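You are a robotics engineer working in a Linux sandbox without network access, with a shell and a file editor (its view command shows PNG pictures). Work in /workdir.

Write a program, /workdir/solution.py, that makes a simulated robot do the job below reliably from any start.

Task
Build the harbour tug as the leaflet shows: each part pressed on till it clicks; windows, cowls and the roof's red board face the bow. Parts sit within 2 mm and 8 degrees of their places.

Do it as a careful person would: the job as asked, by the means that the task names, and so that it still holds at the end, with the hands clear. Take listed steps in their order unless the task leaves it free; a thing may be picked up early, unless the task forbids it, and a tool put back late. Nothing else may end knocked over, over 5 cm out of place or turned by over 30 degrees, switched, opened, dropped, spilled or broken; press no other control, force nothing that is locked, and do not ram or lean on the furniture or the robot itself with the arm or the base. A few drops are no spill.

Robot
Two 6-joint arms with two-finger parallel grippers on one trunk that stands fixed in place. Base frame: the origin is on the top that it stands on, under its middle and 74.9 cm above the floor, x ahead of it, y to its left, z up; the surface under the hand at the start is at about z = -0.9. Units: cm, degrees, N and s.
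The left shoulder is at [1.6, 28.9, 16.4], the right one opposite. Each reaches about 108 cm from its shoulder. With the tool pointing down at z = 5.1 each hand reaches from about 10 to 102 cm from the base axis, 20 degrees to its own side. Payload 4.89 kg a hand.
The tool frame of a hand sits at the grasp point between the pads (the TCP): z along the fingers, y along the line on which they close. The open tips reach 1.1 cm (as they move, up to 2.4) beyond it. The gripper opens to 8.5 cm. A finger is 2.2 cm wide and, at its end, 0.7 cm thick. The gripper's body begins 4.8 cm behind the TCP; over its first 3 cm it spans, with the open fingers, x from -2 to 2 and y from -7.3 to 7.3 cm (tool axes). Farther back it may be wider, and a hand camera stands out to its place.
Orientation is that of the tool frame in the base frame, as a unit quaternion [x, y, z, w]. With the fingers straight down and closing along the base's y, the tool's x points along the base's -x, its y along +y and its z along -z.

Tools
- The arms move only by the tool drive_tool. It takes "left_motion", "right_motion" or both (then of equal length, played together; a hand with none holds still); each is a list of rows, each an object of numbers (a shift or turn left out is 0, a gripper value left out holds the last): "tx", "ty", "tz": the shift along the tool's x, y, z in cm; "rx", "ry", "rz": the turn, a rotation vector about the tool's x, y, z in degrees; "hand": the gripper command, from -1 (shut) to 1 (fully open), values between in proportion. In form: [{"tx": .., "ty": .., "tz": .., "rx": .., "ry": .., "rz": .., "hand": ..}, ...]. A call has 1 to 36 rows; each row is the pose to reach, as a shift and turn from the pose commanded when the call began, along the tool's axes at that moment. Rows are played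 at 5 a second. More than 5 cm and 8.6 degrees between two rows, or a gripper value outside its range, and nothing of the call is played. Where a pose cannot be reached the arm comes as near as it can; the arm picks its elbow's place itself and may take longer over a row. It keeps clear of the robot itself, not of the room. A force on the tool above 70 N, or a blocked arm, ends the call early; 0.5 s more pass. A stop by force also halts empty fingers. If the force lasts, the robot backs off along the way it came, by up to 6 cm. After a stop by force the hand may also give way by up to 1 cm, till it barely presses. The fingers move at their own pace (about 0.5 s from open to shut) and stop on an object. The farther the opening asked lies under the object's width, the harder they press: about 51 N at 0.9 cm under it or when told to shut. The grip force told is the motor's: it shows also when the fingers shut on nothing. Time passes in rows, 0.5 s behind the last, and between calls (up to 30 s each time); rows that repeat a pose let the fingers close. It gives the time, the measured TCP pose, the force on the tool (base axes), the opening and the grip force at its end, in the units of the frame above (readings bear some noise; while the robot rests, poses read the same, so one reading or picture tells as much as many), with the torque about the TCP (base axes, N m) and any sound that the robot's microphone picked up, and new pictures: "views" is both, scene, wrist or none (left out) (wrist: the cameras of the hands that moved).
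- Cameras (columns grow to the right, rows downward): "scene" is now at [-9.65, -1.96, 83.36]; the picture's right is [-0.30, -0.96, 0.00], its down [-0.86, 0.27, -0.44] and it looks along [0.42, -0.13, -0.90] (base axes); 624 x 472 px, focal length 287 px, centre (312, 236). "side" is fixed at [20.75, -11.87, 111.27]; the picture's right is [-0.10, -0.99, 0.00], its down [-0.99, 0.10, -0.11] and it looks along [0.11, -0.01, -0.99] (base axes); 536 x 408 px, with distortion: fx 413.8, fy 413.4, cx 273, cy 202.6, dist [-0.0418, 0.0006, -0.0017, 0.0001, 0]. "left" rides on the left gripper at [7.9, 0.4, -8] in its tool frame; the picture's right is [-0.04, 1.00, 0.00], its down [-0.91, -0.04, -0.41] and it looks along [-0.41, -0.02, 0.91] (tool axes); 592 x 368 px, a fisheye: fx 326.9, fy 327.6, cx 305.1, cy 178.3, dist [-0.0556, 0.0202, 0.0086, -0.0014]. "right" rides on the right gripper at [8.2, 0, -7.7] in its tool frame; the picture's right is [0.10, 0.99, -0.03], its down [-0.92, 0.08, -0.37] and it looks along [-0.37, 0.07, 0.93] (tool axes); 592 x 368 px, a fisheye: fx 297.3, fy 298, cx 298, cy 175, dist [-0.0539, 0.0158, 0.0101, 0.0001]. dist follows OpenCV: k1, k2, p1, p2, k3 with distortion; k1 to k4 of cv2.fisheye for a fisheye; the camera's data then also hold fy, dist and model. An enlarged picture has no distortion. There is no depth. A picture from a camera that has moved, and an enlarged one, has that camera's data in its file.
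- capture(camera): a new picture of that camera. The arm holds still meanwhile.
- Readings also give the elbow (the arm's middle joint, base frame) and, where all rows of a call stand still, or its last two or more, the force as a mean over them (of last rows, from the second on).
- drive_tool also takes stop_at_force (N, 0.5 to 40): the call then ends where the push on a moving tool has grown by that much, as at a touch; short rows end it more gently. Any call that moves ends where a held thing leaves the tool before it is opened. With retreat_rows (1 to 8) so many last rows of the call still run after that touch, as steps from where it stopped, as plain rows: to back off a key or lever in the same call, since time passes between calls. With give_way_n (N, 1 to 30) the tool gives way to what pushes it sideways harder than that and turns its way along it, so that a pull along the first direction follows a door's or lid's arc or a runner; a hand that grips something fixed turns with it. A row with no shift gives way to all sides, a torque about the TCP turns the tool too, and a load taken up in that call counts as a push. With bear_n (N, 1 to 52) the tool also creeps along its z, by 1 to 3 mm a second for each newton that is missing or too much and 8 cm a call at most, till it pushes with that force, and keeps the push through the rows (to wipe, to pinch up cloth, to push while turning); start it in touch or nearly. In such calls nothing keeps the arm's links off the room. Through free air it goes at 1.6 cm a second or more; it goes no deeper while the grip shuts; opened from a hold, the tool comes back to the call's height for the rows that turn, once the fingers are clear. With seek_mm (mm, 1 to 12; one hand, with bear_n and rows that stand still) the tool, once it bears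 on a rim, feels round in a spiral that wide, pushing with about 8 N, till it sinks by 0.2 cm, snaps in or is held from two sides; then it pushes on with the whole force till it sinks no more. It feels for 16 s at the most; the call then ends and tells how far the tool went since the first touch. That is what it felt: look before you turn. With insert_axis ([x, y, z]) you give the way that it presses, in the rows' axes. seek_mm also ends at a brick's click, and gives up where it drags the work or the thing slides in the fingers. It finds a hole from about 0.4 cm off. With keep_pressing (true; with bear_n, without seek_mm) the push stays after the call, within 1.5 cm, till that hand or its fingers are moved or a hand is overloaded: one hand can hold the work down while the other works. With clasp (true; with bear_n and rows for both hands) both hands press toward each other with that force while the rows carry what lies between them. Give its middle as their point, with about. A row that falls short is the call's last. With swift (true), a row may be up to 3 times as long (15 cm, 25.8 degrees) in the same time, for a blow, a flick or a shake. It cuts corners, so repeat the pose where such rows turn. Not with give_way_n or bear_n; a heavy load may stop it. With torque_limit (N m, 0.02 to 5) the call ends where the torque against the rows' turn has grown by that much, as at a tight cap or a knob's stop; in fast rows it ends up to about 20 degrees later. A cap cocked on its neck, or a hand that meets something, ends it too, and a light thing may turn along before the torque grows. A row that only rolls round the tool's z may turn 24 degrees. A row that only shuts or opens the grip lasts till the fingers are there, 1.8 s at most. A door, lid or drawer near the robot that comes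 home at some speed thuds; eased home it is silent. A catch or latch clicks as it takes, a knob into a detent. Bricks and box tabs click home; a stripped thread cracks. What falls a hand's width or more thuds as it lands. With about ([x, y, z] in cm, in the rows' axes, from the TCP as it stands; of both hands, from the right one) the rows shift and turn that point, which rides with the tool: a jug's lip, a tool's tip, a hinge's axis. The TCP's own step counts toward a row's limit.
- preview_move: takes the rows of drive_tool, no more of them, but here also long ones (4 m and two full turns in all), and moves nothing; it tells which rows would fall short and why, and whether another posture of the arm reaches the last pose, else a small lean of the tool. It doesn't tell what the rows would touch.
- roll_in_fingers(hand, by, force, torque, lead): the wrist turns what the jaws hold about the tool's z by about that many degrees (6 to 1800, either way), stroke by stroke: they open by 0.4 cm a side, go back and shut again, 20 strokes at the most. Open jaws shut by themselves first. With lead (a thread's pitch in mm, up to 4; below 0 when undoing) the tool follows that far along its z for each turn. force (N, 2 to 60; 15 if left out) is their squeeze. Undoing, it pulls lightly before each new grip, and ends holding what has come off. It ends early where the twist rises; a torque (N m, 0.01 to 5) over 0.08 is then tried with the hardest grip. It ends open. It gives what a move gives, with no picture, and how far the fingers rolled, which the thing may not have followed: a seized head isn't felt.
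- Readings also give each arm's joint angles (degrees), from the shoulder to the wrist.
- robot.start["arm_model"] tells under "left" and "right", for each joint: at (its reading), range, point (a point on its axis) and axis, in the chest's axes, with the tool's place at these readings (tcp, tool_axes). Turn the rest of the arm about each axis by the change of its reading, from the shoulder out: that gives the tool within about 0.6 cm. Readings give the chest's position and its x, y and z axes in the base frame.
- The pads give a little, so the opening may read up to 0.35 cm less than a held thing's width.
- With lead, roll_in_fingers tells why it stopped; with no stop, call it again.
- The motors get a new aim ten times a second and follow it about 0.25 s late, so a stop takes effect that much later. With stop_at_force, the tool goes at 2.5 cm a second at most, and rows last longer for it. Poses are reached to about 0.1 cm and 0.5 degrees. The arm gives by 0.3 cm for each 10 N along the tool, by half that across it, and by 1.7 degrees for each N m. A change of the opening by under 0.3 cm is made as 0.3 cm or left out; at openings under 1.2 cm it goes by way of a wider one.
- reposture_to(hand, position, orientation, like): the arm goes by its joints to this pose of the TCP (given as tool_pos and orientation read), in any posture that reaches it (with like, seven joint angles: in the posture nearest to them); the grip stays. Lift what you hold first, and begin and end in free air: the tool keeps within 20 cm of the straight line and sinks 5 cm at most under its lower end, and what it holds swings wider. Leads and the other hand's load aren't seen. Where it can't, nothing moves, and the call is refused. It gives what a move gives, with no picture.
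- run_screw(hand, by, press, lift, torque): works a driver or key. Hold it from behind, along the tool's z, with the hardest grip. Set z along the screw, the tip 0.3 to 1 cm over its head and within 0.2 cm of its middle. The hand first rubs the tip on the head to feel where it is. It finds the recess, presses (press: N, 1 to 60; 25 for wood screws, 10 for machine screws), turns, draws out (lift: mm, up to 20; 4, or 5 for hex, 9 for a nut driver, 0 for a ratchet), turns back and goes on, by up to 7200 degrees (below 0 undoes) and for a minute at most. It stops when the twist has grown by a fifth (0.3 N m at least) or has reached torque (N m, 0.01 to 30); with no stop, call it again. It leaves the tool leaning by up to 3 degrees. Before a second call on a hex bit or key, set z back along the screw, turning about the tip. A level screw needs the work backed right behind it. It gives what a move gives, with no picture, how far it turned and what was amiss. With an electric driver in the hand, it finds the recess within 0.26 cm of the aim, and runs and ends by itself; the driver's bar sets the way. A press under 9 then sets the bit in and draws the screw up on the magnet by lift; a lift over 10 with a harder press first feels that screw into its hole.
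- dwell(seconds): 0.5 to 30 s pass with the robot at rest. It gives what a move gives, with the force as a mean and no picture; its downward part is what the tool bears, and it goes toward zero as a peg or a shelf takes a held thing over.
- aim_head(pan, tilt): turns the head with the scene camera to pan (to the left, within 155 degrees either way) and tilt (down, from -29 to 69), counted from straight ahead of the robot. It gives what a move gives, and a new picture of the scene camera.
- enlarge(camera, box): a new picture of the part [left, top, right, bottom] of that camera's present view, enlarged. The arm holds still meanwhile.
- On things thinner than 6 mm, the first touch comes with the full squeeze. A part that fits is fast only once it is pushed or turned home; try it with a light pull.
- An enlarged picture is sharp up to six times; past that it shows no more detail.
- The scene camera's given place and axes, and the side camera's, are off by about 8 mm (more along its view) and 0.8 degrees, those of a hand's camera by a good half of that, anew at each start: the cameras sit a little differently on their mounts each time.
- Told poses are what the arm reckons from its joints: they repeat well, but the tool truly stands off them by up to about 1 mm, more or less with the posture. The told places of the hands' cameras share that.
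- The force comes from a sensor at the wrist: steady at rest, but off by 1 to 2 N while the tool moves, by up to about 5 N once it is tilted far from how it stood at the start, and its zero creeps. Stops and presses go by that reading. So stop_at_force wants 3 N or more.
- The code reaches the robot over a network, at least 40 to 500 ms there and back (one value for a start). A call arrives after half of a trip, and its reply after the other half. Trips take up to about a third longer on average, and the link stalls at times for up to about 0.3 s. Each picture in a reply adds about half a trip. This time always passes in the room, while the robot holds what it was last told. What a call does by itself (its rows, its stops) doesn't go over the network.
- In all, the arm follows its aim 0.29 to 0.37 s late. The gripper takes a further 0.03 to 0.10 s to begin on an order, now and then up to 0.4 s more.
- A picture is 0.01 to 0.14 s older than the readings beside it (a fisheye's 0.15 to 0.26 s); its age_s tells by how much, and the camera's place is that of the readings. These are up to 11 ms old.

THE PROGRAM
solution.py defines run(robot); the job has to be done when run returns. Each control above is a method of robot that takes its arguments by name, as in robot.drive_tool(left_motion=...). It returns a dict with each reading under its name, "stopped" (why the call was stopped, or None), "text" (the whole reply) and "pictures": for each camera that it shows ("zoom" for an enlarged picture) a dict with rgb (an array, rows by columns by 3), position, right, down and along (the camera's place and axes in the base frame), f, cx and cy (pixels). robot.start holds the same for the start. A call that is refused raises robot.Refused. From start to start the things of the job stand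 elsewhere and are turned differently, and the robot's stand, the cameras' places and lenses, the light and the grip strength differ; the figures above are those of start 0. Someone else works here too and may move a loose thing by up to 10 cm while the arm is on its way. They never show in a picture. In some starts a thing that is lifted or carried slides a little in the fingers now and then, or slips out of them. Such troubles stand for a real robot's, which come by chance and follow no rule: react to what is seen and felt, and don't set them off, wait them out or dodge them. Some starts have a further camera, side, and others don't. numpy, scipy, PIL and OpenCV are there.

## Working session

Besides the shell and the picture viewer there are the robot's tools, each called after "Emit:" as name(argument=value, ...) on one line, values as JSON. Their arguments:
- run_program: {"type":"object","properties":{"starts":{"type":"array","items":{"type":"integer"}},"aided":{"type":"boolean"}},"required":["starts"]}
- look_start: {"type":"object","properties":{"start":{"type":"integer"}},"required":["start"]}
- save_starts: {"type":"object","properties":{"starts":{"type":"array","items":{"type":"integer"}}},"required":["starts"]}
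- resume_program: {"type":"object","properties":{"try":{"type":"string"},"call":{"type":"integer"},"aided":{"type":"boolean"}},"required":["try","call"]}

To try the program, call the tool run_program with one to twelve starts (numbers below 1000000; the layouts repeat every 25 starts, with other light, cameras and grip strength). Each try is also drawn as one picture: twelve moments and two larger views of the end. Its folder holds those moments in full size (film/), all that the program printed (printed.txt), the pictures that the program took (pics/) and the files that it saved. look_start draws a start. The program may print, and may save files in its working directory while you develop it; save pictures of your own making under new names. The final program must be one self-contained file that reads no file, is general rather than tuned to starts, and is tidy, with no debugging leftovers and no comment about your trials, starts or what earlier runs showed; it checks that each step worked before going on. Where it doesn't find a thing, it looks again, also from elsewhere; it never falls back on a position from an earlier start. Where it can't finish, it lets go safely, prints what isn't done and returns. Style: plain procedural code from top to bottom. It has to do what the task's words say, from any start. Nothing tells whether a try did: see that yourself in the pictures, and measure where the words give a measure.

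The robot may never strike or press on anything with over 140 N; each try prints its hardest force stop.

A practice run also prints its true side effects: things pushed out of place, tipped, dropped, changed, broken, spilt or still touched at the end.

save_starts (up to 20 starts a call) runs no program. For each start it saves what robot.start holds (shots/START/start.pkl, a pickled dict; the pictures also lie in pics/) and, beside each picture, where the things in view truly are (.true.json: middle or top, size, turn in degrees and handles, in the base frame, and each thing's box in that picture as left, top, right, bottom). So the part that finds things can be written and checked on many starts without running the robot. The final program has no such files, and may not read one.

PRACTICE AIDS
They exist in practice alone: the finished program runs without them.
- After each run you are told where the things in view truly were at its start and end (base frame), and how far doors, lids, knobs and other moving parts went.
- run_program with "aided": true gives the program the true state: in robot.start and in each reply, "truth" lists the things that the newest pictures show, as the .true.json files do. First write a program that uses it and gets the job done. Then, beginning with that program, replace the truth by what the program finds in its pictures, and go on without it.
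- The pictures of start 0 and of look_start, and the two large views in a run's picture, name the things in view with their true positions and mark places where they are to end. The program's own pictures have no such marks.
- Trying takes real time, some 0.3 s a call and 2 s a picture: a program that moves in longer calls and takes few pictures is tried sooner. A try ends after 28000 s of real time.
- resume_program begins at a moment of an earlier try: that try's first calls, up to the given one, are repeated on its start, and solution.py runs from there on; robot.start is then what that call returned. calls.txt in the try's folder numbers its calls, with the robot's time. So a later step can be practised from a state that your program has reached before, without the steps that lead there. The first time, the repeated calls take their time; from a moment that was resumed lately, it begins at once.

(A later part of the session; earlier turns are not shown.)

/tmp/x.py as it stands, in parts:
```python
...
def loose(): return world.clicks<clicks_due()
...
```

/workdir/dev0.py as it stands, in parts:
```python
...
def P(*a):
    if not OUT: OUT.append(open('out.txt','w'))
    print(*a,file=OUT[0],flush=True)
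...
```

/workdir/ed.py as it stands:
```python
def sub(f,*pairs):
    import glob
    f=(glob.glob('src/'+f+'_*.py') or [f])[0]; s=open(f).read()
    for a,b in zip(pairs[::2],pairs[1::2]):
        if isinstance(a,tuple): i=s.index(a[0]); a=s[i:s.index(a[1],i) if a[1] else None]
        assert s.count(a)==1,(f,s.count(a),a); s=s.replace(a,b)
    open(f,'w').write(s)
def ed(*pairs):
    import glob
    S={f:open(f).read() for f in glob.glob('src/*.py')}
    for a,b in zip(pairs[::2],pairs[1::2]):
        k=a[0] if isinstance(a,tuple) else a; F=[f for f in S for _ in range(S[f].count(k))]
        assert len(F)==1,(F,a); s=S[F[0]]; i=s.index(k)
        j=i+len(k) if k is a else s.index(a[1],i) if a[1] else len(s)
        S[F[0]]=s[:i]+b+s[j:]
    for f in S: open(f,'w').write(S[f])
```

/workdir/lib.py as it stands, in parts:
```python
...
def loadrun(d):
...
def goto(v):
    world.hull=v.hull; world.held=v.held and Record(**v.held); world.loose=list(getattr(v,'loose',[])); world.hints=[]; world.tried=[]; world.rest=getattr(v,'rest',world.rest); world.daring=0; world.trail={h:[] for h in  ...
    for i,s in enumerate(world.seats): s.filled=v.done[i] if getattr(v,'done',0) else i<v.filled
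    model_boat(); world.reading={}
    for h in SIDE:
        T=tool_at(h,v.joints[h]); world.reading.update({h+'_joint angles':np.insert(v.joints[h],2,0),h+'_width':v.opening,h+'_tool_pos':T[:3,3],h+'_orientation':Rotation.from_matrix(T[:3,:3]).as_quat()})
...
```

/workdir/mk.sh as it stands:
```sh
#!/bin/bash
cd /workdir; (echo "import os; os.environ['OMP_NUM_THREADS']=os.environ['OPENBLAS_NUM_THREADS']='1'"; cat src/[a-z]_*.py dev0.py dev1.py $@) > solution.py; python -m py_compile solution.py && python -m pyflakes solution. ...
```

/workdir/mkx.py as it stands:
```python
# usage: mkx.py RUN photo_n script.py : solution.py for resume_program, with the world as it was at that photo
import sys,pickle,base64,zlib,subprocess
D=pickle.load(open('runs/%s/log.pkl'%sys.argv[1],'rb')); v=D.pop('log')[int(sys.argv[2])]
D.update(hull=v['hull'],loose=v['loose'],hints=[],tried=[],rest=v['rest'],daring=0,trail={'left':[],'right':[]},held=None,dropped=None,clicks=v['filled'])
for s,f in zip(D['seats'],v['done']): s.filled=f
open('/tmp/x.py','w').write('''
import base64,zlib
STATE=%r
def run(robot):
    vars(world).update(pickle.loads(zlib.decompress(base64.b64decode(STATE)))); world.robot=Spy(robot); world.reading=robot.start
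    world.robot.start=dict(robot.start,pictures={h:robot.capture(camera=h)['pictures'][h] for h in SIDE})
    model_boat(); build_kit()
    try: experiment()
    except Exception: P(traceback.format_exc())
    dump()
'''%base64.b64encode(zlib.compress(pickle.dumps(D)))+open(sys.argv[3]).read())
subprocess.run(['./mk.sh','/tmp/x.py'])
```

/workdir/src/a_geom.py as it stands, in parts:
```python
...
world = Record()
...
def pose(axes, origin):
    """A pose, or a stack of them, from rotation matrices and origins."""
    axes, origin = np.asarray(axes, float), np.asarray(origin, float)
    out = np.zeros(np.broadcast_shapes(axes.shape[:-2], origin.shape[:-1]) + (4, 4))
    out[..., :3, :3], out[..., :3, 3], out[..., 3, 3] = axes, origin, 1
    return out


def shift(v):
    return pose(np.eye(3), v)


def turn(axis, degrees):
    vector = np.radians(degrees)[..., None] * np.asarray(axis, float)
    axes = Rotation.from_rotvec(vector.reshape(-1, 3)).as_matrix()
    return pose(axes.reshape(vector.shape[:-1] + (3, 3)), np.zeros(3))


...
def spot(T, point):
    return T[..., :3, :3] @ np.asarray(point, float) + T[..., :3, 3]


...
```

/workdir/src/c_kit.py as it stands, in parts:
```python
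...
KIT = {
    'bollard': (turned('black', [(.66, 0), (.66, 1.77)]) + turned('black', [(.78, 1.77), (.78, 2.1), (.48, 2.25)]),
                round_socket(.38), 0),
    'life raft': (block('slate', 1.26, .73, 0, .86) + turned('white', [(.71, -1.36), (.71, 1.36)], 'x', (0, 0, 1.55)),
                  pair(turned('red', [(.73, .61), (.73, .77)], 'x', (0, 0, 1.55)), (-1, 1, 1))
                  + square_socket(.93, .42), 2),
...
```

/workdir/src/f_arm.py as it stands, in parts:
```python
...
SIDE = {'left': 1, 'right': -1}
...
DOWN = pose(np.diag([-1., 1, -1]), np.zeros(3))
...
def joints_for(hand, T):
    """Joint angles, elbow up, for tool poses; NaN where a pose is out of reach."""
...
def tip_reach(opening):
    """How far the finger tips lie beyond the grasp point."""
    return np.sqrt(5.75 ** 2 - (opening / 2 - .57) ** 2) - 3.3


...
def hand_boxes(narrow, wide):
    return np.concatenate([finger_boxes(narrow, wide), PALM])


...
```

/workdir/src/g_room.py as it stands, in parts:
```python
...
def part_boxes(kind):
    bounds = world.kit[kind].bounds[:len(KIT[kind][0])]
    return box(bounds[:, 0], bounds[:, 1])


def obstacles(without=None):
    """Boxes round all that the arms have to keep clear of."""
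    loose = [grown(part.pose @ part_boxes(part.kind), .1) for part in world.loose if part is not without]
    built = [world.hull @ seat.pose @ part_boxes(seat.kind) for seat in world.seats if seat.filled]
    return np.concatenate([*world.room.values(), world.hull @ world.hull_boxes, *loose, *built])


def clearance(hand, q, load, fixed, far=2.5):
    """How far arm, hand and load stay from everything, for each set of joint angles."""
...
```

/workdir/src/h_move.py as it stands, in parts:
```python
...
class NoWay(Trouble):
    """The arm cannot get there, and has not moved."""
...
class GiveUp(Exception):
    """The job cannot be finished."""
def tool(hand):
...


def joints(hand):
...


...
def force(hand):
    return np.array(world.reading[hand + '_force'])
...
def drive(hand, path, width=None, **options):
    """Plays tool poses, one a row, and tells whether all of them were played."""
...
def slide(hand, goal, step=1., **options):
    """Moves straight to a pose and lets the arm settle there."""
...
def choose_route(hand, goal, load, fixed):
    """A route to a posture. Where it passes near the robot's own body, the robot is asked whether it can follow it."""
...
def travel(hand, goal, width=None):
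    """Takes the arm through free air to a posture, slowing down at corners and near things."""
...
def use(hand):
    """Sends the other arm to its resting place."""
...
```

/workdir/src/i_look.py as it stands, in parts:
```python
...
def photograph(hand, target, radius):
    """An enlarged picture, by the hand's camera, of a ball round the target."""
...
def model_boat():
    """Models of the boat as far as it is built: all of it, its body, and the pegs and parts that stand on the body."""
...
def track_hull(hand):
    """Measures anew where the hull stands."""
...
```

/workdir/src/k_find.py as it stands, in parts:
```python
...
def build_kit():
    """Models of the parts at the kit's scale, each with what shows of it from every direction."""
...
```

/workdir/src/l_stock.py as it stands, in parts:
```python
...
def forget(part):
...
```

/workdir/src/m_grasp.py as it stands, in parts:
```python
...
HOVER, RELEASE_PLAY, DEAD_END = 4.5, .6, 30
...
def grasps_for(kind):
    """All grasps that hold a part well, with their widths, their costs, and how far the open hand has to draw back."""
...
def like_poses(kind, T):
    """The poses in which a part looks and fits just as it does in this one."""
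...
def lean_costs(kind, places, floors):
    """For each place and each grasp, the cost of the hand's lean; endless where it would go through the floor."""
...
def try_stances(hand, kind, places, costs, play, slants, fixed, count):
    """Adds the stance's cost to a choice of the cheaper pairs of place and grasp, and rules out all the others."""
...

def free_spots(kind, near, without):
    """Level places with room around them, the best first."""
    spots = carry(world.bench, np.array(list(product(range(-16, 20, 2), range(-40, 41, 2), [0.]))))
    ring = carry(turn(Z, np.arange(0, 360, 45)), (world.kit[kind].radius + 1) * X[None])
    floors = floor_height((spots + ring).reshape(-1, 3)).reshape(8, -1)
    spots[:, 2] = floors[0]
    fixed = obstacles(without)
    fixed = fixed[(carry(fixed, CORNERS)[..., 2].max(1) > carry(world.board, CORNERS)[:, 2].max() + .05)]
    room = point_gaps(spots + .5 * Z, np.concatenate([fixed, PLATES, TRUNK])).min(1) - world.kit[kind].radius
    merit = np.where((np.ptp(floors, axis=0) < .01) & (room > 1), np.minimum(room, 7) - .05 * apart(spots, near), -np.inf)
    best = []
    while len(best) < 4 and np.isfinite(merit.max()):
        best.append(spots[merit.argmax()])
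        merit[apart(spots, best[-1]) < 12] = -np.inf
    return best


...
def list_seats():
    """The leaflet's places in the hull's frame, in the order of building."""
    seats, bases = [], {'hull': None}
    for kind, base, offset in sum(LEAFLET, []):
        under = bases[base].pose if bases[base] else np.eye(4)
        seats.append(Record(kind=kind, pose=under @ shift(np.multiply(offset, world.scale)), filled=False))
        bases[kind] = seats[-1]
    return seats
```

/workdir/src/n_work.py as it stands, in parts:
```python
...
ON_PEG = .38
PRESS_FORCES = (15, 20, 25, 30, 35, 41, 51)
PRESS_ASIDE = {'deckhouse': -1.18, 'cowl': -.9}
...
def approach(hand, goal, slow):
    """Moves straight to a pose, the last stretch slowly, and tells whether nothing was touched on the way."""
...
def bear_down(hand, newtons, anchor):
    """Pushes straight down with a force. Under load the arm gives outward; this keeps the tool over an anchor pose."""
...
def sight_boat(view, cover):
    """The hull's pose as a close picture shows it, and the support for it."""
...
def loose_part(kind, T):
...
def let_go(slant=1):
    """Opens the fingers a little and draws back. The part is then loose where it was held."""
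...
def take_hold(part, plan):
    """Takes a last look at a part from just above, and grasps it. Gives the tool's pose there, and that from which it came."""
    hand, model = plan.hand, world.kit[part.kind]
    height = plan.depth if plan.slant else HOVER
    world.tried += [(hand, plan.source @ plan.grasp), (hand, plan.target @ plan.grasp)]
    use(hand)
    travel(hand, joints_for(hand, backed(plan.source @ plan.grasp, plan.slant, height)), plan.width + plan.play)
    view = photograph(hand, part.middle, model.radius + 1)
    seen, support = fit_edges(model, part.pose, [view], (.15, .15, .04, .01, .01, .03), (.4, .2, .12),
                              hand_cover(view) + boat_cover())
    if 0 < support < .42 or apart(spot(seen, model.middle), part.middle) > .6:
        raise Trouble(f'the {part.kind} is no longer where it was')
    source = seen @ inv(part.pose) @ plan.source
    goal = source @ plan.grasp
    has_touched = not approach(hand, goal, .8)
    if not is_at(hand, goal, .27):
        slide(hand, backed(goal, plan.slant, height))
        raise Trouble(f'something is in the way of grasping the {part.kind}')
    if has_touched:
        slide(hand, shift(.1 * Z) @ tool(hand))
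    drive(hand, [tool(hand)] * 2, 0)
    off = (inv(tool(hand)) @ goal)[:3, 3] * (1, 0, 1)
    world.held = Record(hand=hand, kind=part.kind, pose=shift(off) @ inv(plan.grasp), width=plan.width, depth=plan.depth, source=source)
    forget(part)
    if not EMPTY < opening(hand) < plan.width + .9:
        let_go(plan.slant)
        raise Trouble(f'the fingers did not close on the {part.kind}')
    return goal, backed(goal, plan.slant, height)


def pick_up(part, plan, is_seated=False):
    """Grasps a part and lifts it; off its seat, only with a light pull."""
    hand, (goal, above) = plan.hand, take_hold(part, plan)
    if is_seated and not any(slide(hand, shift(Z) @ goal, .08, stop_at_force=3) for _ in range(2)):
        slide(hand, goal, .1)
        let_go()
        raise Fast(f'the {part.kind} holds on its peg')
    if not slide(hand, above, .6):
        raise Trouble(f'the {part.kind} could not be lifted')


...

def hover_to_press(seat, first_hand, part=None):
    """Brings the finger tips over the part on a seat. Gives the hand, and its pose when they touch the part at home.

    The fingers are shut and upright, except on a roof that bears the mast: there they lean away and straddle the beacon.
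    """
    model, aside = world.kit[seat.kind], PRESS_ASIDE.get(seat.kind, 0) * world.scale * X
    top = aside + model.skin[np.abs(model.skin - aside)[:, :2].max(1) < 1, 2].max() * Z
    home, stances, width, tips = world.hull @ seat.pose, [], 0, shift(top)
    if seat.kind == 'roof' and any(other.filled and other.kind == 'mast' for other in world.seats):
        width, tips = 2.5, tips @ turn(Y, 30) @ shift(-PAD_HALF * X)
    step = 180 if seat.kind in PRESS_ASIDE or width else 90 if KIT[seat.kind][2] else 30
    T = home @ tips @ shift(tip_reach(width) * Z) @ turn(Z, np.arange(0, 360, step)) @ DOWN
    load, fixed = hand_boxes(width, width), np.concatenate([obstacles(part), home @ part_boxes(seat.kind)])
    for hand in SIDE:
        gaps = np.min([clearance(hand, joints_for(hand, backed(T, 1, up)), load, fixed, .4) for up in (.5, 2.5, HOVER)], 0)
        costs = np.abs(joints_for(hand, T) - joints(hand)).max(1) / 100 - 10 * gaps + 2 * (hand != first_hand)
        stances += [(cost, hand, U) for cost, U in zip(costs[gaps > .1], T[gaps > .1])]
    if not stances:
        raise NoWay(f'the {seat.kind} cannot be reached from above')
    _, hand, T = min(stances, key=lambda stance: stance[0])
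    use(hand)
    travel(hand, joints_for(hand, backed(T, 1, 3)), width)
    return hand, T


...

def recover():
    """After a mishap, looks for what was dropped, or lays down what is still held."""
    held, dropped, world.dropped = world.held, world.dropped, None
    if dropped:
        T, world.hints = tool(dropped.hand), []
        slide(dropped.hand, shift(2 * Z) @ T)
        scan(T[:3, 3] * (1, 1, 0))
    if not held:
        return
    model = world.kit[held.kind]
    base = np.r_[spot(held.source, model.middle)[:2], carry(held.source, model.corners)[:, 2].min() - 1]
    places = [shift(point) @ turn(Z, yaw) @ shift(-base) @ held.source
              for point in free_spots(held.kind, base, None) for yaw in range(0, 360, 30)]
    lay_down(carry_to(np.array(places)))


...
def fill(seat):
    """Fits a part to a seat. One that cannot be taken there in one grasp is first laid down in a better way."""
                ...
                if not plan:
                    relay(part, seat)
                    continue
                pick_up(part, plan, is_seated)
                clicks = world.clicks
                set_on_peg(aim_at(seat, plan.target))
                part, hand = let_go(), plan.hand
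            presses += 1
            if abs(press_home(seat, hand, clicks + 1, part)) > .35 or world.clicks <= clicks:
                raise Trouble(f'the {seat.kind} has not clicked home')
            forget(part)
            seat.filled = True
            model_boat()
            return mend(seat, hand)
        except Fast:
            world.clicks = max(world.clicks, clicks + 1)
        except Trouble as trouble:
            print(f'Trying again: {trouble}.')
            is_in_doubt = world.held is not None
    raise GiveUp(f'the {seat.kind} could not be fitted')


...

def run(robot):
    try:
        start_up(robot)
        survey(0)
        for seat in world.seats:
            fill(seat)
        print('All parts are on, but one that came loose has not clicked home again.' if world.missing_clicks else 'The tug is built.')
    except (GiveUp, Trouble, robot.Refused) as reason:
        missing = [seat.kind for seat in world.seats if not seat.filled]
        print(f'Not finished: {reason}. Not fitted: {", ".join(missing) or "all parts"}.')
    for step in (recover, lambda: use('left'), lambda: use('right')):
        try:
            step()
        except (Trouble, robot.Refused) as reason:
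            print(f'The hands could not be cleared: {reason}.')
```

```bash
cd /workdir && cat > /tmp/e.py <<'EOF'
import sys; sys.path.insert(0,'.')
from ed import ed
ed(("def hover_to_press(","def recover("),'''def hover_to_press(seat, first_hand, part):
    """Brings the shut finger tips over the part on a seat. Gives the hand, and its pose when they touch the part at home."""
    model, aside = world.kit[seat.kind], PRESS_ASIDE.get(seat.kind, 0) * world.scale * X
    top = aside + model.skin[np.abs(model.skin - aside)[:, :2].max(1) < 1, 2].max() * Z
    step = 180 if seat.kind in PRESS_ASIDE else 90 if KIT[seat.kind][2] else 30
    T = world.hull @ seat.pose @ shift(top + tip_reach(0) * Z) @ turn(Z, np.arange(0, 360, step)) @ DOWN
    load, fixed, stances = hand_boxes(0, 0), np.concatenate([obstacles(part), world.hull @ seat.pose @ part_boxes(seat.kind)]), []
    for hand in SIDE:
        gaps = np.min([clearance(hand, joints_for(hand, shift(up * Z) @ T), load, fixed, .4) for up in (.4, 2.5, HOVER)], 0)
        costs = np.abs(joints_for(hand, T) - joints(hand)).max(1) / 100 - 10 * gaps + 2 * (hand != first_hand)
        stances += [(cost, hand, U) for cost, U in zip(costs[gaps > .1], T[gaps > .1])]
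    if not stances:
        raise NoWay(f'the {seat.kind} cannot be reached from above')
    _, hand, T = min(stances, key=lambda stance: stance[0])
    use(hand)
    travel(hand, joints_for(hand, shift(3 * Z) @ T), 0)
    return hand, T


def push_till_click(hand, limit):
    """Pushes down harder and harder, up to a limit, till a click is heard. Gives the last force."""
    anchor, clicks = tool(hand), world.clicks
    for newtons in PRESS_FORCES:
        bear_down(hand, newtons, anchor)
        if world.clicks > clicks or newtons >= limit:
            break
    bear_down(hand, 4, anchor)
    return newtons


def press_home(seat, hand, limit, part=None):
    """Feels whether a part stands on its peg and, if so, presses on it. Gives the height at which it then stands over its seat."""
    model = world.kit[seat.kind]
    for has_tracked in (False, True):
        hand, T = hover_to_press(seat, hand, part)
        standing = shift(.15 * Z) @ world.hull @ seat.pose
        view = photograph(hand, spot(standing, model.middle), model.radius + 3)
        hull, support = sight_boat(view, [] if seat.filled else [(model, standing)])
        moved = (hull @ inv(world.hull) @ standing - standing)[:3, 3] * (1, 1, 0)
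        if support > .5 and norm(moved) < .15 or has_tracked:
            break
        track_hull(hand)
    if not approach(hand, shift(-.45 * Z) @ T, 1.4):
        bear_down(hand, 4, tool(hand))
        if tool(hand)[2, 3] - T[2, 3] < ON_PEG + .08:
            seat.newtons = push_till_click(hand, limit)
    height = tool(hand)[2, 3] - T[2, 3]
    slide(hand, shift(HOVER * Z) @ T)
    return height


def push_in_grip(seat, limit):
    """Grasps a fitted part under those that stand on it, and pushes it down."""
    part, clicks, seat.filled = loose_part(seat.kind, world.hull @ seat.pose), world.clicks, False
    world.loose.append(part)
    try:
        plan = plan_hold(part)
        take_hold(part, plan)
        if world.clicks == clicks:
            push_till_click(plan.hand, limit)
        part = let_go()
    finally:
        forget(part)
        seat.filled = True


def clicks_owed():
    """How many more clicks it takes for all the fitted parts to be fast."""
    return world.pops + sum(seat.filled for seat in world.seats) - world.clicks


def mend(latest, hand):
    """After a fitted part was heard to come loose, pushes on one part after the other till it clicks.

    A push on the latest part can lever loose those under it, so they come first. Each gets about the force that it
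    took before; if that does not do, all the force. A part that is gone from its seat has to be fitted anew.
    """
    stack, clicks = [latest], world.clicks
    while stack[0].base:
        stack.insert(0, stack[0].base)
    others = sorted((seat for seat in world.seats if seat.filled and seat not in stack), key=lambda seat: norm(seat.pose - latest.pose))
    for extra, seat in product((5, 50), stack + others):
        try:
            if any(other.filled and other.base is seat for other in world.seats):
                push_in_grip(seat, seat.newtons + extra)
            elif abs(press_home(seat, hand, seat.newtons + extra)) > .35:
                seat.filled = False
                model_boat()
        except Trouble as trouble:
            print(f'Going on: {trouble}.')
        if world.clicks > clicks or not seat.filled:
            return
    world.missing_clicks += clicks_owed()
    world.clicks += clicks_owed()


''',
"PRESS_FORCES = (15, 20,","PRESS_FORCES = (10, 15, 20,",
"press_home(seat, hand, clicks + 1, part)","press_home(seat, hand, 0 if world.clicks > clicks else PRESS_FORCES[-1], part)",
"            return mend(seat, hand)\n","            return hand\n",
"""        for seat in world.seats:
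            fill(seat)
""","""        build()
""",
"def run(robot):",'''def build():
    """Fills the seats in the leaflet's order, and sees to it after each that all the parts are still fast."""
    for _ in range(2 * len(world.seats)):
        seat = next((seat for seat in world.seats if not seat.filled), None)
        if not seat:
            return
        hand = fill(seat)
        for _ in range(6):
            if clicks_owed() > 0:
                mend(seat, hand)
    raise GiveUp('the parts keep coming off')


def run(robot):''',
"if world.missing_clicks else","if world.missing_clicks + clicks_owed() > 0 else",
"def free_spots(",'''def plan_hold(part):
    """The best way to grasp a part where it stands, coming along the fingers."""
    grasps, sources, plans = grasps_for(part.kind), like_poses(part.kind, part.pose), []
    taking = lean_costs(part.kind, sources, part.pose[2, 3]) + grasps.cost
    for hand in SIDE:
        costs = try_stances(hand, part.kind, sources, taking, RELEASE_PLAY, [1], obstacles(part), 4000)
        source, k = np.unravel_index(costs.argmin(), costs.shape)
        plans.append(Record(hand=hand, source=sources[source], play=RELEASE_PLAY, slant=1,
                            grasp=grasps.pose[k], width=grasps.width[k], depth=grasps.depth[k], cost=costs.min()))
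    if all(np.isinf(plan.cost) for plan in plans):
        raise NoWay(f'the {part.kind} cannot be grasped')
    return min(plans, key=lambda plan: plan.cost)


def free_spots(''',
"    world.tried += [(hand, plan.source @ plan.grasp), (hand, plan.target @ plan.grasp)]\n","",
"""    hand, (goal, above) = plan.hand, take_hold(part, plan)
""","""    hand = plan.hand
    world.tried += [(hand, plan.source @ plan.grasp), (hand, plan.target @ plan.grasp)]
    goal, above = take_hold(part, plan)
""",
"world.scale)), filled=False))","world.scale)), base=bases[base], filled=False))")
EOF
python /tmp/e.py; grep -n -A6 'class Record\|^Record\|^world' src/a_geom.py; head -24 src/a_geom.py
cat > t38.py <<'EOF'
from lib import *
for run in ('024_start100','026_start108','026_start109','026_start115'):
    V=loadrun('runs/'+run); build_kit(); goto(V[-2])
    for s in world.seats: s.filled=True
    world.loose=[]; world.tried=[]; world.daring=0
    for k in (9,14,15,16,6):
        seat=world.seats[k]; seat.filled=False; t=time.time()
        try: pl=plan_hold(loose_part(seat.kind,world.hull@seat.pose))
        except NoWay: pl=None
        seat.filled=True; G=pl and inv(world.hull@seat.pose)@pl.source@pl.grasp
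        print(run,seat.kind,pl and (pl.hand,G[:3,3].round(1),G[:3,2].round(2),'%.2f %.1f'%(pl.width,pl.cost)),'%.1f'%(time.time()-t))
EOF
OMP_NUM_THREADS=1 python t38.py
```

```text
21:world = Record()
22-
23-
24-# ---------------------------------------------------------------- poses
25-
26-def unit(v):
27-    v = np.asarray(v, float)
"""Builds the harbour tug from its loose parts, step by step as the leaflet shows.

Lengths are in cm, angles in degrees, forces in N. A pose is a 4 x 4 matrix.
"""
from functools import lru_cache
from itertools import islice, product
from types import SimpleNamespace as Record

import cv2
import numpy as np
from numpy.linalg import inv, norm
from scipy.optimize import least_squares, linear_sum_assignment
from scipy.spatial import ConvexHull
from scipy.spatial.distance import cdist
from scipy.spatial.transform import Rotation

X, Y, Z = np.eye(3)
RANDOM = np.random.default_rng(0)

# All that is known about the robot and the things around it.
world = Record()


# ---------------------------------------------------------------- poses
024_start100 deckhouse ('left', array([-2. , -0. ,  4.2]), array([ 0.26, -0.  , -0.97]), '5.47 -1.1') 1.9
024_start100 wheelhouse ('left', array([-3.9, -0. ,  2.5]), array([ 0.61, -0.  , -0.79]), '4.29 2.3') 1.1
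024_start100 smokestack None 1.1
024_start100 roof ('left', array([ 1. , -0. ,  2.4]), array([-0.26,  0.  , -0.97]), '5.09 -1.6') 1.0
024_start100 hatch ('right', array([ 2.8, -0. ,  2.7]), array([-0.26,  0.  , -0.97]), '5.07 1.2') 1.4
026_start108 deckhouse ('right', array([-2. ,  0. ,  4.2]), array([ 0.26, -0.  , -0.97]), '5.55 -1.1') 1.7
026_start108 wheelhouse None 1.1
026_start108 smokestack None 1.1
026_start108 roof ('left', array([ 1. , -0. ,  2.4]), array([-0.26,  0.  , -0.97]), '5.16 -1.7') 1.1
026_start108 hatch ('left', array([ 2.7, -0. ,  2.6]), array([-0.26,  0.  , -0.97]), '5.14 1.1') 1.4
026_start109 deckhouse ('right', array([-2. , -0. ,  4.2]), array([ 0.26,  0.  , -0.97]), '5.52 -1.1') 1.9
026_start109 wheelhouse None 1.1
026_start109 smokestack None 1.1
026_start109 roof ('right', array([ 1.2, -0. ,  2.3]), array([-0.13, -0.  , -0.99]), '5.13 -1.6') 1.0
026_start109 hatch ('right', array([ 2.7, -0. ,  2.6]), array([-0.26, -0.  , -0.97]), '5.11 1.2') 1.4
026_start115 deckhouse ('right', array([-2. ,  0. ,  4.2]), array([ 0.26,  0.  , -0.97]), '5.52 -1.1') 1.7
026_start115 wheelhouse None 1.0
026_start115 smokestack None 1.1
026_start115 roof ('left', array([1.2, 0. , 2.3]), array([-0.13, -0.  , -0.99]), '5.14 -1.6') 1.1
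026_start115 hatch ('left', array([2.7, 0. , 2.7]), array([-0.26, -0.  , -0.97]), '5.12 1.2') 1.3
```

```bash
cd /workdir && cat > /tmp/e.py <<'EOF'
import sys; sys.path.insert(0,'.')
from ed import ed
ed("PRESS_FORCES = (10, 15,","PRESS_FORCES = (15,",
("    others = sorted((seat for seat in world.seats if seat.filled and seat not in stack)","        try:\n            if any(other.filled"),
"""    others = [seat for seat in world.seats if seat.filled and all(seat is not other for other in stack)]
    for extra, seat in product((5, 50), stack + sorted(others, key=lambda seat: norm(seat.pose - latest.pose))):
""",
("        if here > there:\n","    route = choose_route(hand, goal"),
"""        if here < max(there, .05):
            travel(hand, goal if there > .05 else world.rest[hand])
        drive(hand, [tool(hand)], width)
        return travel(hand, goal)
""",
'''"""Takes the arm through free air to a posture, slowing down at corners and near things."""''',
'''"""Takes the arm through free air to a posture, slowing down at corners and near things.

    The fingers go to a width on the way or, if it is tight at an end, where there is room for it.
    """''')
EOF
python /tmp/e.py; sed -i "s/^wrap('ease_up'.*/wrap('push_in_grip',lambda seat,l:P('GRIP',seat.kind,l)); wrap('mend',lambda *a:P('!! TROUBLE MEND'),lambda *a:P('!! TROUBLE MENDED owed',clicks_owed(),'missing',world.missing_clicks))\nwrap('plan_hold',None,lambda r,*a:P('PRESSGOAL',(r.source@r.grasp)[:3,3]))/" dev1.py
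cat > x6.py <<'EOF'
def settle(seat):
    for _ in range(6):
        if clicks_owed()>0: mend(seat,'left')
def experiment():
    old=world.seats; world.seats=list_seats()
    for a,b,n in zip(old,world.seats,NEWT): b.filled=a.filled; b.newtons=n
    world.seats[LAST].filled=True; world.loose=[p for p in world.loose if p.kind!=world.seats[LAST].kind]; model_boat(); world.pops=1; world.clicks=LAST+1; world.missing_clicks=0
    world.seat=world.seats[LAST]; settle(world.seat)
    build()
    for k,n in ((19,41),(19,51),(18,51),(19,51),(12,51),(10,51),(19,51)):
        P('--- round',k,n); world.seat=world.seats[k]; press_home(world.seat,'left',n); settle(world.seat)
    use('left'); use('right')
EOF
(cat x6.py; echo "LAST=16; NEWT=[25]*9+[30,20,20,20,20,30,20,41,20,20,25]") > x7.py; python mkx.py 026_start108 136 x7.py
```

```text
(no output)
```

Emit:
resume_program(try="026_start108", call=693)

```text
start 108: the program ran to its end; ended at 2007 s after 201 calls; force stops 0; side effects: the hand isn't clear of tug cowl0; picture: runs/033_start108/film.png
truly, at the start (base frame, cm): deckhouse middle [41.8, 1.6, 2.3], turned 88.0 degrees; towing winch middle [40.2, 42.3, 2.2], turned 128.0 degrees; engine hatch middle [39.3, -11.7, 1.6], turned 6.0 degrees; lifeboat middle [23.7, 31.5, 1.8], turned 105.0 degrees; anchor windlass middle [42.8, -28.5, 1.6], turned -156.0 degrees; wheelhouse middle [19.2, -31.2, 2.3], turned 75.0 degrees; wheelhouse roof middle [25.7, -30.1, 1.5], turned 89.0 degrees; signal mast middle [28.6, 44.2, 1.0], turned 44.0 degrees; roof beacon middle [31.0, -41.9, 0.5], turned -109.0 degrees; smokestack middle [37.6, 50.5, 1.2], turned 137.0 degrees; smokestack crown middle [18.1, 38.1, 1.3], turned 70.0 degrees; bollard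 middle [19.0, 42.9, 1.4], turned -52.0 degrees; bollard middle [43.4, 47.8, 0.5], turned 180.0 degrees; bollard middle [46.2, -37.1, 1.4], turned -58.0 degrees; life raft middle [40.8, 12.4, 1.4], turned 124.0 degrees; life raft middle [26.6, -44.7, 0.5], turned -5.0 degrees
truly, at the end (base frame, cm): deckhouse middle [27.1, 0.1, 6.5], turned -89.0 degrees; towing winch middle [26.9, 10.3, 6.4], turned -89.0 degrees; engine hatch middle [26.8, 14.8, 5.8], turned 91.0 degrees; lifeboat middle [26.8, 14.8, 7.3], turned 91.0 degrees; anchor windlass middle [27.3, -10.3, 6.1], turned 91.0 degrees; wheelhouse middle [27.2, -4.5, 9.3], turned -89.0 degrees; wheelhouse roof middle [27.2, -4.5, 11.3], turned -89.0 degrees; signal mast middle [27.2, -3.0, 15.6], turned -88.0 degrees; roof beacon middle [27.2, -6.0, 12.7], turned -16.0 degrees; smokestack middle [27.1, 1.3, 9.9], turned -108.0 degrees; smokestack crown middle [27.1, 1.3, 12.3], turned 61.0 degrees; bollard middle [28.6, 18.8, 6.0], turned 161.0 degrees; bollard middle [24.8, 18.7, 6.0], turned -167.0 degrees; life raft middle [31.5, 4.6, 6.0], turned 91.0 degrees; life raft middle [22.5, 4.4, 6.0], turned 91.0 degrees; cowl ventilator middle [25.2, 5.8, 9.6], turned -88.0 degrees
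Trying again: the beacon slipped out of the fingers.
```

```bash
cd /workdir && python xs.py 033_start108 | grep -v '^PLAN\|^INSPECT' | cut -c1-200
```

```text
!! TROUBLE MEND
GRIP deckhouse 35 3@16<snap> 4@4
!! TROUBLE MENDED owed 0 missing 0
=====SEAT 17 crown call 9 cpu 5
TOUCH 0.12 [-0.05 -0.02] [27.75  0.58] 11@5 9@14 0@17<snap> 1@6
=====SEAT 18 mast call 41 cpu 8
TOUCH 0.17 [ 0.01 -0.03] [27.19 -4.76] 12@4 9@14 -7@19<snap> -4@5
=====SEAT 19 beacon call 67 cpu 11
!! TROUBLE drive the beacon slipped out of the fingers
SCAN [ 30.17 -35.82   0.  ] [('beaco', 30, -36, 60)] HINTS []
TOUCH 0.2 [0.05 0.01] [28.5  -6.85] 14@4 12@13 3@19<snap> 4@4
--- round 19 41
PRESS beacon 4@3 3@15 3@19 1@26<pop, pop> 0@31<snap> 2@6
!! TROUBLE MEND
GRIP deckhouse 35 -1@13<snap> 0@4
!! TROUBLE MENDED owed 0 missing 0
--- round 19 51
PRESS beacon 1@3 0@14 0@19 -1@24 -1@31<pop> -2@36 -2@41 -3@49 0@5
!! TROUBLE MEND
GRIP deckhouse 35<snap>
!! TROUBLE MENDED owed 0 missing 0
--- round 18 51
PRESS mast -1@3 -4@14 -4@19 -5@25 -6@30 -6@35 -7@41 -8@50<pop> -3@7
!! TROUBLE MEND
GRIP deckhouse 35 0@14<snap> 0@4
!! TROUBLE MENDED owed 0 missing 0
--- round 19 51
PRESS beacon 3@3 2@15 2@19 1@24<pop> 1@29 1@35 1@40 0@50 2@5
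!! TROUBLE MEND
GRIP deckhouse 35 4@15<snap> 5@5
!! TROUBLE MENDED owed 0 missing 0
--- round 12 51
PRESS red light
!! TROUBLE hover_to_press the red light cannot be reached from above
Traceback (most recent call last):
  File "solution.py", line 2323, in run
    try: experiment()
         ~~~~~~~~~~^^
  File "solution.py", line 2336, in experiment
    P('--- round',k,n); world.seat=world.seats[k]; press_home(world.seat,'left',n); settle(world.seat)
                                                   ~~~~~~~~~~^^^^^^^^^^^^^^^^^^^^^
  File "solution.py", line 2270, in wrapped
    try: r=f(*a,**k)
           ~^^^^^^^^
  File "solution.py", line 2270, in wrapped
    try: r=f(*a,**k)
           ~^^^^^^^^
  File "solution.py", line 2039, in press_home
    hand, T = hover_to_press(seat, hand, part)
              ~~~~~~~~~~~~~~^^^^^^^^^^^^^^^^^^
  File "solution.py", line 2270, in wrapped
    try: r=f(*a,**k)
           ~^^^^^^^^
  File "solution.py", line 2017, in hover_to_press
    raise NoWay(f'the {seat.kind} cannot be reached from above')
<run_path>.NoWay: the red light cannot be reached from above
```

```bash
cd /workdir && cat > /tmp/e.py <<'EOF'
import sys; sys.path.insert(0,'.')
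from ed import ed
ed(("            if any(other.filled and other.base is seat","        except Trouble as trouble:\n            print(f'Going on"),
"""            push_again(seat, hand, seat.newtons + extra)
""",
"def clicks_owed():",'''def push_again(seat, hand, limit):
    """Pushes on a fitted part itself, since a push through the parts on top of it seldom makes it click."""
    try:
        seat.filled = bool(abs(press_home(seat, hand, limit)) < .35)
    except NoWay:
        push_in_grip(seat, limit)
    model_boat()


def clicks_owed():''',
'"""Grasps a fitted part under those that stand on it, and pushes it down."""','"""Grasps a fitted part and pushes it down."""')
EOF
python /tmp/e.py; ./mk.sh; rm -rf keep/src_d; cp -r src keep/src_d
```

```text
(no output)
```

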